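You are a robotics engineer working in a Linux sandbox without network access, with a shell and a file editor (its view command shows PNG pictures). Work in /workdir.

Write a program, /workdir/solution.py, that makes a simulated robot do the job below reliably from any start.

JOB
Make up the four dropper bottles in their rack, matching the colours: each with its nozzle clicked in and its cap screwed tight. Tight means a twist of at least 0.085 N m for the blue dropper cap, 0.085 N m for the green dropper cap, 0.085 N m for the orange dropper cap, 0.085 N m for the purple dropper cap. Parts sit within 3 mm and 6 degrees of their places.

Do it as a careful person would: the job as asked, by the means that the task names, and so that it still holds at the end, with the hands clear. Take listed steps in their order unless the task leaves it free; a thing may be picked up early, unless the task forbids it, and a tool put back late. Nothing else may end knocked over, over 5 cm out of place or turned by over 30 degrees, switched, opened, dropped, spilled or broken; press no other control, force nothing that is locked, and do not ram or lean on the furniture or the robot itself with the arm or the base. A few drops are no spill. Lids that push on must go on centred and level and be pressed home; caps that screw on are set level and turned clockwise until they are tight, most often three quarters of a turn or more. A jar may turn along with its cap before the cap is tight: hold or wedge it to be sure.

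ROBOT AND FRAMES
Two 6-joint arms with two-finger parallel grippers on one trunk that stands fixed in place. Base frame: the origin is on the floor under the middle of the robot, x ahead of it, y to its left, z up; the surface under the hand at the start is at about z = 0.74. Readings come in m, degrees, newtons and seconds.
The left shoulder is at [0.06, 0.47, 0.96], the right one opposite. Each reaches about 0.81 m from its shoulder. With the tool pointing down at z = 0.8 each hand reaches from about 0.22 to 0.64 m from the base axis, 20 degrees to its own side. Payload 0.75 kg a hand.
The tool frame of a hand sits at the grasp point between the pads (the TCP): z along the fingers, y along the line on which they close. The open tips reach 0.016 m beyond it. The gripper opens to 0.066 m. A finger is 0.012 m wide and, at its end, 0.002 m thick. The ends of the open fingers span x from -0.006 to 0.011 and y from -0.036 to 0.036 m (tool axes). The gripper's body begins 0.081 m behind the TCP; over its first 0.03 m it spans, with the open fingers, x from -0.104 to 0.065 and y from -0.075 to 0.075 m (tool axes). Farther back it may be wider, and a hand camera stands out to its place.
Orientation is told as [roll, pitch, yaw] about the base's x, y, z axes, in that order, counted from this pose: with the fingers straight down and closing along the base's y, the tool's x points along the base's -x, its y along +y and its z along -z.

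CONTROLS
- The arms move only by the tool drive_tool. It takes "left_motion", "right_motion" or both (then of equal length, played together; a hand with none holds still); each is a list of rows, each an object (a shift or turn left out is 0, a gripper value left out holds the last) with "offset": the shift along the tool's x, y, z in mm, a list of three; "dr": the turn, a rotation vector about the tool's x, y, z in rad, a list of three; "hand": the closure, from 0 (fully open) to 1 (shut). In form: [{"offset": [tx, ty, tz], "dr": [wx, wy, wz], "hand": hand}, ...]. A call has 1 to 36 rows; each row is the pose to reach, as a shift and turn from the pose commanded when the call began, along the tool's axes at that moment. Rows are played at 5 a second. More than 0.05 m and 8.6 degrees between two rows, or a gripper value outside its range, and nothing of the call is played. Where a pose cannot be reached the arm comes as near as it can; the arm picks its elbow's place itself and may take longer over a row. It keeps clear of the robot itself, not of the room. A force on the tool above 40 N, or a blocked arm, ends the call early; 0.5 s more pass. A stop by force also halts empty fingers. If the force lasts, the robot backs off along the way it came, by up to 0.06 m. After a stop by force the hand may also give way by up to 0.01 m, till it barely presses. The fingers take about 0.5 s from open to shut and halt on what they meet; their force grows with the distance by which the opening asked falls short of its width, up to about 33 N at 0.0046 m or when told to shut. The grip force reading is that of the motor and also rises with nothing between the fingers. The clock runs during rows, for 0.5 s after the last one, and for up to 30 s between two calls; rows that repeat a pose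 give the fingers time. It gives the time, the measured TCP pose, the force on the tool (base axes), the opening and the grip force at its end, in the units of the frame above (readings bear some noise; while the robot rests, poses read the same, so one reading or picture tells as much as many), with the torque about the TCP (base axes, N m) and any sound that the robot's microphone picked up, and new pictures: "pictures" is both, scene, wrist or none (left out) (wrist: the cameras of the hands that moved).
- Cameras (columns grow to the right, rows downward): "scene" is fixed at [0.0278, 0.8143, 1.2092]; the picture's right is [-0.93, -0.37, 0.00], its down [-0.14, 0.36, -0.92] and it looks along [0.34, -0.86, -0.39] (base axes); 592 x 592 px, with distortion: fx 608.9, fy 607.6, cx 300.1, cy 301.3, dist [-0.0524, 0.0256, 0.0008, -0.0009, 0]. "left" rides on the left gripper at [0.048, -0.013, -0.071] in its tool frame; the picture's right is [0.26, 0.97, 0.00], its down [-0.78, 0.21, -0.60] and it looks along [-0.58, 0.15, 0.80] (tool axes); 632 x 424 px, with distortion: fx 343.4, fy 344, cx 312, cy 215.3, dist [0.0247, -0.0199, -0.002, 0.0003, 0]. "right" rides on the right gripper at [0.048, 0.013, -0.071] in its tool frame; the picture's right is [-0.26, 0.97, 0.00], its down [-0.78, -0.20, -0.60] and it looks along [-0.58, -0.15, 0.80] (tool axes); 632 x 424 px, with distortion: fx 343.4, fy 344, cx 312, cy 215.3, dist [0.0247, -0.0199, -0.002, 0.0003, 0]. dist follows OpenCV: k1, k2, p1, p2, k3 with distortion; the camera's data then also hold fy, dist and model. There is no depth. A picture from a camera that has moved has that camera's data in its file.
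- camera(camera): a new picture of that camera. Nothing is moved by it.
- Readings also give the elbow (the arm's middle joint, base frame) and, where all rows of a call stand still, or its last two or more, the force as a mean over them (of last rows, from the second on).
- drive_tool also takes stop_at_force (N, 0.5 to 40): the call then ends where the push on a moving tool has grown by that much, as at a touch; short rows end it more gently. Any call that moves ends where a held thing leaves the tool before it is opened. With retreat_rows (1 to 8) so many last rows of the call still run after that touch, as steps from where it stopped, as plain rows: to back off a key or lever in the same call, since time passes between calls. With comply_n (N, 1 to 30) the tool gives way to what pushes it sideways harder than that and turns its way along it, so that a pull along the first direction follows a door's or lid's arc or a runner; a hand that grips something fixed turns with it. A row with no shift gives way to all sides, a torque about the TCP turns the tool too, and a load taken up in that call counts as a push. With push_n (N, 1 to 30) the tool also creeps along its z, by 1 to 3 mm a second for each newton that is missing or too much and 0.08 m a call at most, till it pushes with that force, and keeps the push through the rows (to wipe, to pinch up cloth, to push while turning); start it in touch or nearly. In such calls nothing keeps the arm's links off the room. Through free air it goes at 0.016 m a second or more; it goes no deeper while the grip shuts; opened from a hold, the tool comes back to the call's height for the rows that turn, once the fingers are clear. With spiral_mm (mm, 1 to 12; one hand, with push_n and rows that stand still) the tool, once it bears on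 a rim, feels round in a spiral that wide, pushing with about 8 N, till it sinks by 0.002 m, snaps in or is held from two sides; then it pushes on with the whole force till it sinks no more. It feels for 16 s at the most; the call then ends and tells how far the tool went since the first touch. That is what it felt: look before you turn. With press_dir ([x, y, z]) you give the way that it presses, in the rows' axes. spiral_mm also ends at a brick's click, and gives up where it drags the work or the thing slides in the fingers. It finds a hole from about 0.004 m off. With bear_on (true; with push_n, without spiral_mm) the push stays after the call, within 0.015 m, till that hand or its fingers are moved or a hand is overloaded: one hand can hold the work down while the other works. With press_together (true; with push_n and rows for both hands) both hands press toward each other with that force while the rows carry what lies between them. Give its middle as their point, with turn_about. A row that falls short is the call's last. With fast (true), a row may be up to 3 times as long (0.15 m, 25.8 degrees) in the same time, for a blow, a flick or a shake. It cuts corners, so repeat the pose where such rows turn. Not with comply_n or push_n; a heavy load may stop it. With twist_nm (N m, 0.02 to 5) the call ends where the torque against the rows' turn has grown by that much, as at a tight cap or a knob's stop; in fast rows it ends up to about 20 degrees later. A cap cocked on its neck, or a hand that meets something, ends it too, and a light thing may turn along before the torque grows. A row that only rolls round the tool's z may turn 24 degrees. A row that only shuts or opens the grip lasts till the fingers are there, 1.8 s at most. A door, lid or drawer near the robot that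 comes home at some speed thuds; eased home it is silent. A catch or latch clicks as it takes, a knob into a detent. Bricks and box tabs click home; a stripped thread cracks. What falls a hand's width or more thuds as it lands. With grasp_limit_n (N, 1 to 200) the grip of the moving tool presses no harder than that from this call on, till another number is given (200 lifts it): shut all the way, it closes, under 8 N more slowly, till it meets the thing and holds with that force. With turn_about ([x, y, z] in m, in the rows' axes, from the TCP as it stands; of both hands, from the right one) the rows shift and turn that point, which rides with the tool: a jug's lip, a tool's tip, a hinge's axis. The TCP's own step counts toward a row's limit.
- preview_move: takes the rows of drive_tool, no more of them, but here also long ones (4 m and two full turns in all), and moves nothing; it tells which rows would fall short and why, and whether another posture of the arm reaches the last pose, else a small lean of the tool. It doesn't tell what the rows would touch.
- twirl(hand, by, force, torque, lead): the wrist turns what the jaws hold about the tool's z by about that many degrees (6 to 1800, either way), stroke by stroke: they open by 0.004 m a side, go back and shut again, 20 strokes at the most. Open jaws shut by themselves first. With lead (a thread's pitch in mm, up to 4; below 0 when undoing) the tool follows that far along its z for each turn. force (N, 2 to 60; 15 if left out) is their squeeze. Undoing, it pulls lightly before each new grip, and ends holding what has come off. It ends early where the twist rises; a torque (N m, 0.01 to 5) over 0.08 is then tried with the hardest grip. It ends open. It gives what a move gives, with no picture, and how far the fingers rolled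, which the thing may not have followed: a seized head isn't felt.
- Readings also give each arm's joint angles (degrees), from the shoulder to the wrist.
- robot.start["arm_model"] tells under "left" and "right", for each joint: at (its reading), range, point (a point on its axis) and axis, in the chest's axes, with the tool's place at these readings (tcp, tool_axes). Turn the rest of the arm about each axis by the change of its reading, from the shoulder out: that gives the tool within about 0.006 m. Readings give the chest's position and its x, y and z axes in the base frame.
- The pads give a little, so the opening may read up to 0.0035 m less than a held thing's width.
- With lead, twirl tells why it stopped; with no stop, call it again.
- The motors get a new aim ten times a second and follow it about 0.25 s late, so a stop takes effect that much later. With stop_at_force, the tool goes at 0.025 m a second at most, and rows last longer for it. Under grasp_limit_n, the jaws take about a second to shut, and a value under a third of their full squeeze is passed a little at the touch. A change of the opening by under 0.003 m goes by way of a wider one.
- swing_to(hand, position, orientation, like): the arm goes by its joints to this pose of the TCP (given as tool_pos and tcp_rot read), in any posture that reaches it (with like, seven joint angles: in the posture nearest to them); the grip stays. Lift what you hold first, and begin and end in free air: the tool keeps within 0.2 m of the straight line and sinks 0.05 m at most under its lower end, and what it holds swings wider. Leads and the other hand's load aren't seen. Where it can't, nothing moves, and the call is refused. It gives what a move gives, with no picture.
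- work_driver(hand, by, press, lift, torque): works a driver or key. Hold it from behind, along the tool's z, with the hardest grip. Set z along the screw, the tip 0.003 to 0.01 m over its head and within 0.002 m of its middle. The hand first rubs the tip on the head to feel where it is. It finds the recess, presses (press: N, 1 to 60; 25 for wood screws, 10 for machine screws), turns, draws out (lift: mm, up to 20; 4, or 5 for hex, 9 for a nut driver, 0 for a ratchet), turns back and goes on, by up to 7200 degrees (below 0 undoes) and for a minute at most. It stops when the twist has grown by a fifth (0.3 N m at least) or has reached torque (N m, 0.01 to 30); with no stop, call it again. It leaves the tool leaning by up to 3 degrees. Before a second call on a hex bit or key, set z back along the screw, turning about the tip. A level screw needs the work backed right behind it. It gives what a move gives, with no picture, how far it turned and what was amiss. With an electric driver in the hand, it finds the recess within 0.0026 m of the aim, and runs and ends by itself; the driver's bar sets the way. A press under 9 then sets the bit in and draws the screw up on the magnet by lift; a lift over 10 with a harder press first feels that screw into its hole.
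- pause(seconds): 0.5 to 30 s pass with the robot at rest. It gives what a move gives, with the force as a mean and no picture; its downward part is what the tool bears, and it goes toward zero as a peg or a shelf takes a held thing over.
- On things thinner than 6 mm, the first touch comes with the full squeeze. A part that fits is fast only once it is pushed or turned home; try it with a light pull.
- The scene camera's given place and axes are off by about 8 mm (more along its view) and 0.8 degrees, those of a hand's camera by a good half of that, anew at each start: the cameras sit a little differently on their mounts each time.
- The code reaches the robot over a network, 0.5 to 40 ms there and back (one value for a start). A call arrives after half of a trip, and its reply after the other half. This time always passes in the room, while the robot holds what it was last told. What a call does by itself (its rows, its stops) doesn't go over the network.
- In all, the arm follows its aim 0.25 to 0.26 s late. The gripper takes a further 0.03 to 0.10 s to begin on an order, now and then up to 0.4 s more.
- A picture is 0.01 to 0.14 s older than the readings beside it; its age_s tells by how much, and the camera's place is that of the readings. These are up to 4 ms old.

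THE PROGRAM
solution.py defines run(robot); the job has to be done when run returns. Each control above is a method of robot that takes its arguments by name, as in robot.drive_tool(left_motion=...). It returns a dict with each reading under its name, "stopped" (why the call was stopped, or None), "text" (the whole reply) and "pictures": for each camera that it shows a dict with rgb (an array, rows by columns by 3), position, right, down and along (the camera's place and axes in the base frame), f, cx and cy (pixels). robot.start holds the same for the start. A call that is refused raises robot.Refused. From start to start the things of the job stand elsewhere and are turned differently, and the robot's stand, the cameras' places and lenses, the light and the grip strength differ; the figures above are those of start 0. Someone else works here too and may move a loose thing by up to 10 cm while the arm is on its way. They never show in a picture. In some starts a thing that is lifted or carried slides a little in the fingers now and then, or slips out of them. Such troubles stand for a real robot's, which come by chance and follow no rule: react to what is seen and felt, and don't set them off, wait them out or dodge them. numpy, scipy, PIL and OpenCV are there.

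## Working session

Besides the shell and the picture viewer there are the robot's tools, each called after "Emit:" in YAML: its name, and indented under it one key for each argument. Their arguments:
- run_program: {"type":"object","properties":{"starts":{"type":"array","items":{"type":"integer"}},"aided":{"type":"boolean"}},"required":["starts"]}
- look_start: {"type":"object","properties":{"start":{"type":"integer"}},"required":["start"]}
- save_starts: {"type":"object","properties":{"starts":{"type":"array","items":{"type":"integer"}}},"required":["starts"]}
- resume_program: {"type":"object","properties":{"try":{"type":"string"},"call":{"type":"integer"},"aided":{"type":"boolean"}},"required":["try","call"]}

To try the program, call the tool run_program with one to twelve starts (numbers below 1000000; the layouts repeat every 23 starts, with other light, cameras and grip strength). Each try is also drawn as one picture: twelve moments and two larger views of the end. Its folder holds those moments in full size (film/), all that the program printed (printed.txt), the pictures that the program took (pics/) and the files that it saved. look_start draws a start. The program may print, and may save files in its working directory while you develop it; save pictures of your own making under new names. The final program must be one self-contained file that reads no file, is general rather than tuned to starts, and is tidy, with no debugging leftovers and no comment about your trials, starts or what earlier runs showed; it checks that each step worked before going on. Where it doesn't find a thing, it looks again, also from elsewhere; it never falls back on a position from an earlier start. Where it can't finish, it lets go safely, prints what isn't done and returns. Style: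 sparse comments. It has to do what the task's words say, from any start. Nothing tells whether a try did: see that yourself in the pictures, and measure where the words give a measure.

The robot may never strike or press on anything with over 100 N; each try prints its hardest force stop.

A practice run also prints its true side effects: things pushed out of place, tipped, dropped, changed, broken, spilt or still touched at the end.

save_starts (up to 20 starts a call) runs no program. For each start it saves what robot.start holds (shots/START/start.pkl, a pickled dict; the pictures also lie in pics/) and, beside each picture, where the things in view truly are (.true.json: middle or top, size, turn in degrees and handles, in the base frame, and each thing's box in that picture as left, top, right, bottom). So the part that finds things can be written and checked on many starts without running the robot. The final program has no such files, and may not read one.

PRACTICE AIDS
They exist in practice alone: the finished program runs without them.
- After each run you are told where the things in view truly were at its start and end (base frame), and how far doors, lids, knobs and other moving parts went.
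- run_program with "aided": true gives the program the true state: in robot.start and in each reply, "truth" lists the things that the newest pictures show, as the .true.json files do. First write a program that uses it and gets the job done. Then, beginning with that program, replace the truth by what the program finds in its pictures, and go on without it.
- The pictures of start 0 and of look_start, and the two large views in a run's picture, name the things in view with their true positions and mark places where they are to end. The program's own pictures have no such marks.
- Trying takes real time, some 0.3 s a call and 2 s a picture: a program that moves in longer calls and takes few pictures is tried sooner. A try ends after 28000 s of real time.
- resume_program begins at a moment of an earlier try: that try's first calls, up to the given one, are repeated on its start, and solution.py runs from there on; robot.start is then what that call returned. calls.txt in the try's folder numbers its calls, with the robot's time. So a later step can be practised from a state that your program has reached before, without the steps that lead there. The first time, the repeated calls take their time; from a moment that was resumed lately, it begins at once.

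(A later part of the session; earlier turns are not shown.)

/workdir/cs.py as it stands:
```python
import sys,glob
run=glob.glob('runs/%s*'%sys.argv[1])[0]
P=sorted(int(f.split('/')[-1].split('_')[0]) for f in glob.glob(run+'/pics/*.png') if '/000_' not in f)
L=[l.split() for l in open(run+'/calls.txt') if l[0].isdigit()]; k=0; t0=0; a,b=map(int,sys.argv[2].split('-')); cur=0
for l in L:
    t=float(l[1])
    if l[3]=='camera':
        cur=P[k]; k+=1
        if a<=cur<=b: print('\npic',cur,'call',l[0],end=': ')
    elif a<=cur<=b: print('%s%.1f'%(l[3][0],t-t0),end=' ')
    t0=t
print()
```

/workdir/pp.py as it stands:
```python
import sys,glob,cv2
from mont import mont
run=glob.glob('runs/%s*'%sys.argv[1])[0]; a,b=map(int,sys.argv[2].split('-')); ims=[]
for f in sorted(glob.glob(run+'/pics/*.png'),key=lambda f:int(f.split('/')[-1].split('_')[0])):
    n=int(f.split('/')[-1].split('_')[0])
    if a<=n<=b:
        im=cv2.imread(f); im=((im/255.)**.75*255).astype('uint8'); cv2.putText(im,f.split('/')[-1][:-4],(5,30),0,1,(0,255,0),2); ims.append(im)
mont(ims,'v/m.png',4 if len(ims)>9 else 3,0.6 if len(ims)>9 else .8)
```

```bash
cd /workdir; grep -n "check_grip" solution.py; cat > t81.py <<'E'
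import glob,cv2,numpy as np
from mont import mont
run='runs/061_start36010'
F=sorted(glob.glob(run+'/pics/*.png'),key=lambda f:int(f.split('/')[-1].split('_')[0]))
print([f.split('/')[-1][:-4] for f in F])
E
python t81.py; python cs.py 061_start36010 0-2000 | cut -c1-110 | sed -n 55,105p
```

```text
1442:    def check_grip(self, arm, part):
1465:        self.check_grip(arm, part)
1532:        self.check_grip(arm, part)
1675:        self.check_grip(arm, part)
1758:            self.check_grip(arm, cap)
1770:        self.check_grip(bottle.arm, bottle)
1805:                self.check_grip(arm, bottle)
1806:                self.check_grip(bottle.arm, bottle)
['000_scene', '000_left', '000_right', '007_left', '010_left', '014_left', '017_left', '020_left', '024_left', '027_left', '032_right', '035_right', '039_right', '042_right', '046_right', '049_right', '052_right', '056_right', '059_right', '064_right', '068_right', '072_right', '076_right', '081_right', '085_right', '089_right', '097_left', '101_left', '105_left', '109_left', '114_left', '118_left', '122_left', '127_left', '130_left', '138_left', '152_left', '171_left', '177_left', '187_left', '205_left', '210_left', '221_left', '243_left', '248_left', '257_left', '276_left', '283_right', '295_right', '310_right', '318_left', '325_right', '329_right', '334_right', '338_right', '345_left', '365_left', '381_left', '400_left', '416_left', '430_left', '447_left', '454_right', '470_right', '474_right', '477_right', '481_right', '486_right', '492_right', '509_right', '523_right', '533_right', '554_right', '558_right', '569_right', '591_right', '597_right', '607_right', '687_right', '691_right', '702_right', '760_right', '765_right', '776_right', '830_right', '835_right', '846_right', '950_right', '954_right', '964_right', '972_left',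 '989_right', '1021_right', '1040_right', '1060_right', '1064_right', '1078_right', '1086_left', '1102_right', '1133_right', '1155_right', '1170_right', '1177_left', '1190_left', '1202_right', '1215_left', '1252_left', '1270_left', '1293_left', '1297_left', '1309_left', '1318_right', '1328_left', '1364_left', '1382_left', '1411_left', '1418_right', '1422_right', '1426_right', '1430_right']
pic 365 call 327: d1.2 d1.1 s0.7 s0.7 s0.8 s0.7 d0.9 d0.9 d0.9 d0.9 d1.1 d1.6 s3.6 p1.1 
pic 381 call 342: d1.3 s0.7 d1.1 d0.9 s0.8 s0.7 d0.9 d1.3 d1.3 d1.8 s1.1 s1.0 s1.0 s1.0 s1.2 p1.0 
pic 400 call 359: d1.1 d1.1 s0.7 s0.8 s0.7 d0.9 d0.9 d0.9 d1.0 d1.5 s0.9 s1.2 s1.2 p1.0 
pic 416 call 374: d1.4 d0.9 d0.9 s0.7 s0.8 s0.7 d1.3 d1.3 d1.7 s1.6 s0.8 p1.1 
pic 430 call 387: d1.1 d1.1 s0.8 s0.7 s0.8 s0.7 d0.9 d0.9 d0.9 d0.9 d0.9 d1.0 d0.9 d1.4 d1.5 p1.0 
pic 447 call 404: s1.6 s1.4 d1.4 s2.9 p1.0 
pic 454 call 410: d1.4 s0.7 d1.1 d0.9 d1.3 d1.3 d1.0 d1.1 d1.5 s2.8 d1.4 s1.7 s1.5 p1.0 
pic 470 call 425: s1.4 s1.4 p1.0 
pic 474 call 429: s4.9 p1.0 
pic 477 call 432: s1.4 s1.3 p1.0 
pic 481 call 436: d3.1 s1.3 s1.2 p1.0 
pic 486 call 441: s4.3 s2.7 s0.9 p1.0 
pic 492 call 446: d1.3 s0.8 d1.0 d0.9 s0.7 s0.7 d1.0 d0.9 d1.3 d1.3 d1.7 s2.7 s1.3 s1.2 p1.0 
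pic 509 call 462: d0.9 d1.1 d0.9 d0.9 d0.9 d1.2 d1.5 s1.0 s1.4 s1.4 s0.8 p1.0 
pic 523 call 475: d1.4 d1.1 d0.9 d1.3 d1.4 d1.7 s1.5 s0.8 p1.0 
pic 533 call 485: d1.2 d0.9 s0.7 s0.7 s0.7 s0.8 s0.7 s0.7 s0.8 d0.9 d0.9 d0.9 d0.9 d0.9 d0.9 d1.1 d1.2 d1.5 p1
pic 554 call 505: s1.6 s1.0 p1.0 
pic 558 call 509: d1.3 d0.9 d1.0 d1.4 d1.3 d1.7 s1.0 s1.2 s0.9 p1.0 
pic 569 call 520: d1.2 d0.9 s0.8 s0.7 s0.7 s0.8 s0.7 s0.7 d0.9 d1.0 d1.0 d0.9 d0.9 d0.9 d0.9 d1.0 d0.9 d0.9 d1
pic 591 call 541: d1.1 s0.9 s1.2 s1.2 p1.0 
pic 597 call 547: d1.4 d0.9 d0.9 d1.3 d1.7 s1.6 s0.9 p1.0 
pic 607 call 556: d1.2 d1.3 d1.0 d0.9 d1.1 d0.9 s0.8 s0.7 d0.9 d0.9 d1.1 d1.0 s0.7 s0.7 s0.8 s0.7 s0.8 s0.7 s0
pic 687 call 634: s1.0 s1.2 p1.0 
pic 691 call 638: d1.3 d1.3 d1.0 s0.7 d1.9 d1.7 s1.4 s0.9 p1.0 
pic 702 call 648: d1.2 d1.3 s0.7 s0.8 s0.7 d0.9 d0.9 d1.1 d0.9 s0.8 s0.7 d0.9 d1.0 d1.0 d1.0 s0.7 s0.7 d1.0 d0
pic 760 call 704: s1.0 s1.3 s1.3 p1.0 
pic 765 call 709: d1.4 d0.9 d0.9 s0.8 d1.3 d1.7 s1.9 s1.7 s0.9 p1.0 
pic 776 call 720: d1.5 d1.3 s0.8 s0.7 s0.7 d0.9 d0.9 d1.0 d0.9 d0.9 d0.9 d1.5 d1.5 d1.4 d0.9 d0.9 d5.3 d0.9 d1
pic 830 call 772: s1.0 s1.5 s0.9 p1.0 
pic 835 call 777: d1.4 d1.1 d0.9 s0.7 d2.0 d1.7 s1.0 s1.3 s0.9 p1.0 
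pic 846 call 788: d1.1 d1.4 s0.7 s0.7 s0.8 d0.9 d0.9 d0.9 d0.9 s0.8 s0.7 s0.8 s0.7 d0.9 d0.9 d1.1 d0.9 s0.8 s0
pic 950 call 890: s1.4 s0.9 p1.0 
pic 954 call 894: d1.4 d0.9 d0.9 d1.3 d1.7 s1.6 s1.4 p1.0 
pic 964 call 903: d1.0 s1.5 s1.5 s1.5 s1.5 s1.0 p1.0 
pic 972 call 911: d1.4 s0.7 s0.8 d0.9 d0.9 s0.7 s0.8 s0.7 s0.7 d1.4 d0.9 d1.1 d1.5 s1.8 s0.8 p1.0 
pic 989 call 928: d1.4 s0.7 d0.9 d1.0 s0.7 s0.7 d1.9 d0.9 d0.9 d1.2 d0.9 d0.9 d1.1 d0.9 d1.1 d0.9 d1.0 d0.9 d1
pic 1021 call 959: d1.4 d0.9 d0.9 s0.7 s0.8 d0.9 d1.3 d0.9 d1.1 d1.5 s1.1 s1.5 s1.5 s1.5 s1.5 s1.4 p1.0 
pic 1040 call 977: d1.6 d1.0 s0.7 s0.7 s0.8 s0.7 s0.7 s0.8 d0.9 d0.9 d0.9 d0.9 s0.7 d1.0 d0.9 d0.9 d1.1 d1.5 p
pic 1060 call 997: s1.1 s0.9 p1.0 
pic 1064 call 1001: d1.3 s0.8 d0.9 d0.9 s0.7 s0.8 s0.7 d1.3 d1.7 s2.3 s0.9 p1.0 
pic 1078 call 1014: d1.0 s1.6 s1.5 s1.5 s1.5 s1.0 p1.0 
pic 1086 call 1022: d1.3 s0.8 s0.9 d1.1 d0.9 s0.7 d0.9 d1.4 d0.9 d1.1 d1.5 s1.8 s0.8 p1.0 
pic 1102 call 1037: d1.4 d0.9 d0.9 d1.3 d1.0 d0.9 d1.1 d1.1 d0.9 d1.1 d1.0 d0.9 d0.9 d0.9 d0.9 d1.1 d1.0 d1.1 
pic 1133 call 1067: d1.3 s0.8 s0.7 d0.9 d0.9 s0.8 d1.3 d0.9 d1.1 d1.5 s0.9 s1.4 s1.5 s1.4 s1.5 s1.5 s1.5 s0.8 
pic 1155 call 1089: d1.4 d1.1 s0.7 s0.8 d0.9 d0.9 d0.9 d0.9 d0.9 d0.9 d0.9 d1.0 d1.5 p1.0 
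pic 1170 call 1104: s1.6 s1.3 d0.9 s1.4 s1.5 p1.0 
pic 1177 call 1111: d1.3 d0.9 d0.9 s0.8 s0.7 s0.7 d1.9 d1.7 s1.7 s1.2 p1.0 
pic 1190 call 1123: d1.0 s1.1 s0.8 s1.6 s1.6 s1.5 s1.5 s1.5 s1.5 s0.8 p1.0 
pic 1202 call 1135: d1.4 s0.7 s0.7 d1.0 d0.9 s0.7 d2.1 d1.0 d1.1 d1.5 s1.3 p1.0 
pic 1215 call 1148: d1.4 d1.1 d0.9 d1.3 d0.9 d1.0 d0.9 d1.1 d0.9 d1.1 d0.9 d0.9 d1.0 d0.9 d0.9 d1.1 d0.9 d1.1 
pic 1252 call 1184: d1.4 s0.8 d1.1 d0.9 s0.7 d1.4 d0.9 d1.3 d1.5 s0.9 s1.5 s1.5 s1.5 s1.5 s1.1 s0.8 p1.1 
```

```bash
cd /workdir; python pp.py 061_start36010 440-600; sed -n 1450,1470p solution.py; sed -n 1515,1536p solution.py
```

```text
        return self.look(arm)

    def close_on(self, arm, part, grip, pose):
        p, R = holding(grip, pose, arm.pose(arm.target)[1][:, 1])
        if attitude(pose[1]) == 0:
            p = p + 0.005 * self.world.off_rim(pose[0], R[:, 1] * (arm.width / 2 + 0.006))
        elif part.kind == 'cap':
            p = p + min(0.005, self.world.over_rim(p + hand(arm.width).skin @ R.T)) * UP
        arm.settle(p - 0.014 * R[:, 2], R, PADS, 0.0015, 0.002, 4)
        arm.move(p - 0.002 * R[:, 2], R)
        arm.settle(p, R, PADS, 0.0009, 0.001, 6)
        arm.handle = grip.handle
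        if part.kind == 'nozzle':
            self.pinch(arm, attitude(pose[1]))
        arm.grip(0, SQUEEZE[grip.handle])
        self.check_grip(arm, part)

    def pinch(self, arm, stands):
        """Shut gently on a nozzle. Squeezed at the edge of its collar, a standing one would shoot out: go higher then."""
        if stands == 0:
            arm.plunge(0.002, 2.5)
        if score < 0.55:
            if part.placed:
                raise Fault('the %s is not where it was' % part.name)
            part.lost = True
            self.spot([view], [part])
            return False
        part.p, part.axis = p, axis
        if norm(p - before[0]) > 0.01 or axis @ before[1] < np.cos(12 * DEG):
            return False
        self.close_on(arm, part, grip, (p, axis))
        self.entrust(arm, part, (p, axis))
        self.lift(arm)
        return True

    def weigh_up(self, arm, view):
        """Measure how the held part sits in the fingers. Returns whether that is still much as it was."""
        part, before = arm.held, arm.held.axis
        self.check_grip(arm, part)

        def fit(turn, slide):
            p, axis = PADS + ry(turn) @ (part.p + slide * part.axis - PADS), ry(turn) @ part.axis
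            return part.fit([view], view.tcp + view.tool @ p, view.tool @ axis, [.001, .0004, .001, .02, .04, .02], view.tool)
```

View /workdir/v/m.png

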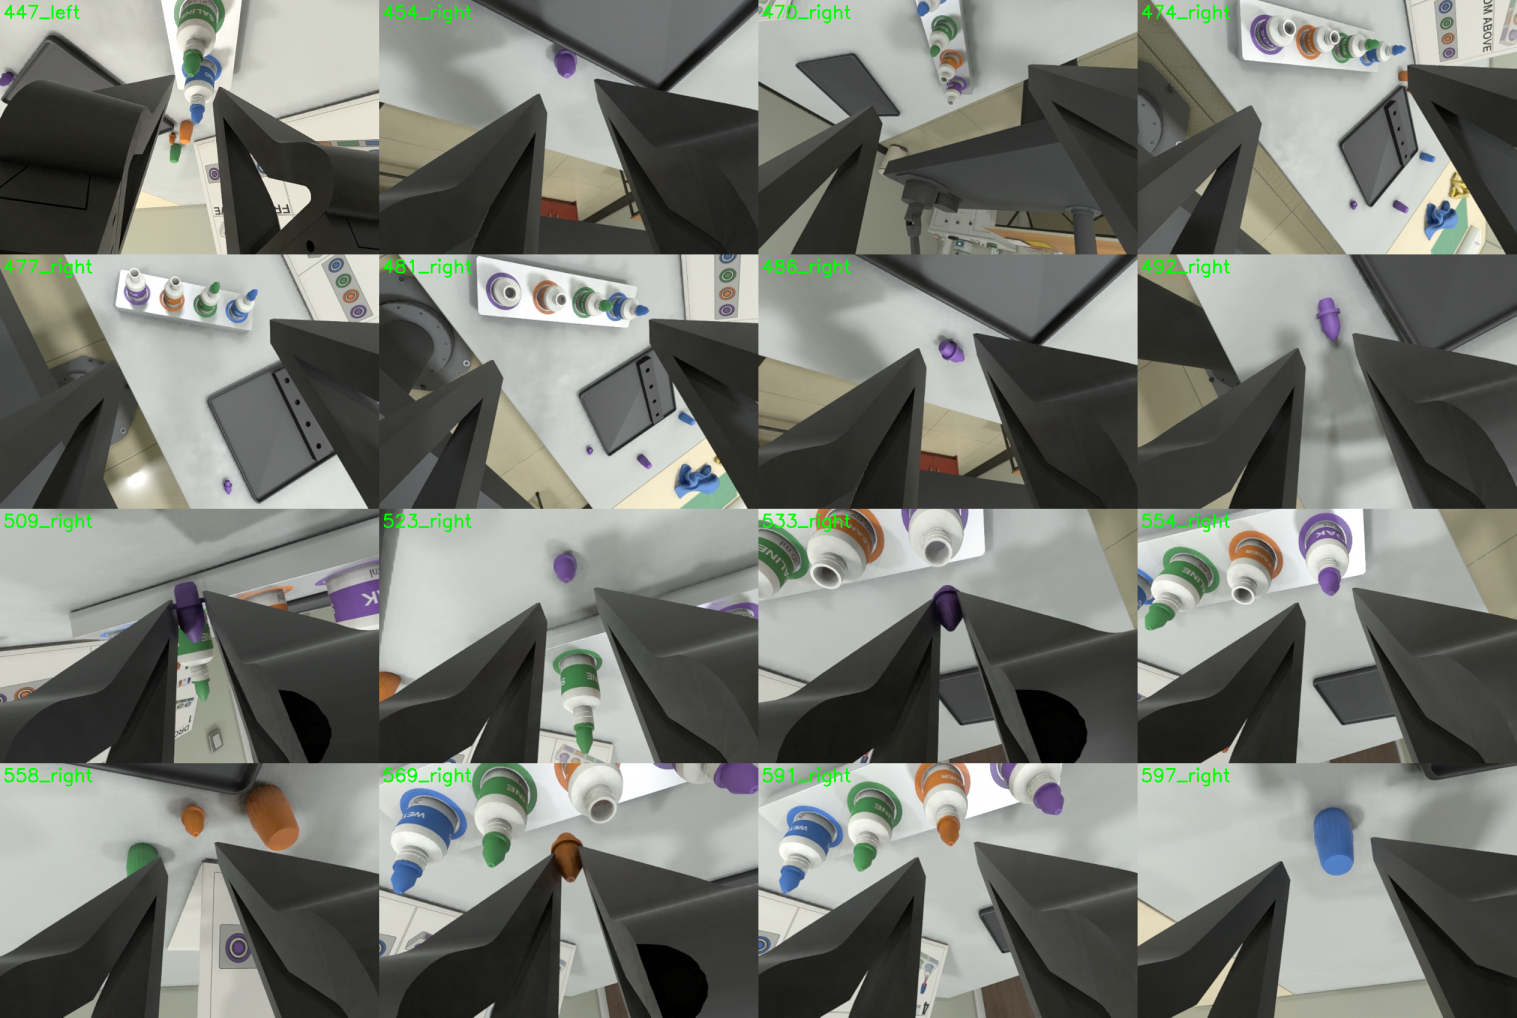

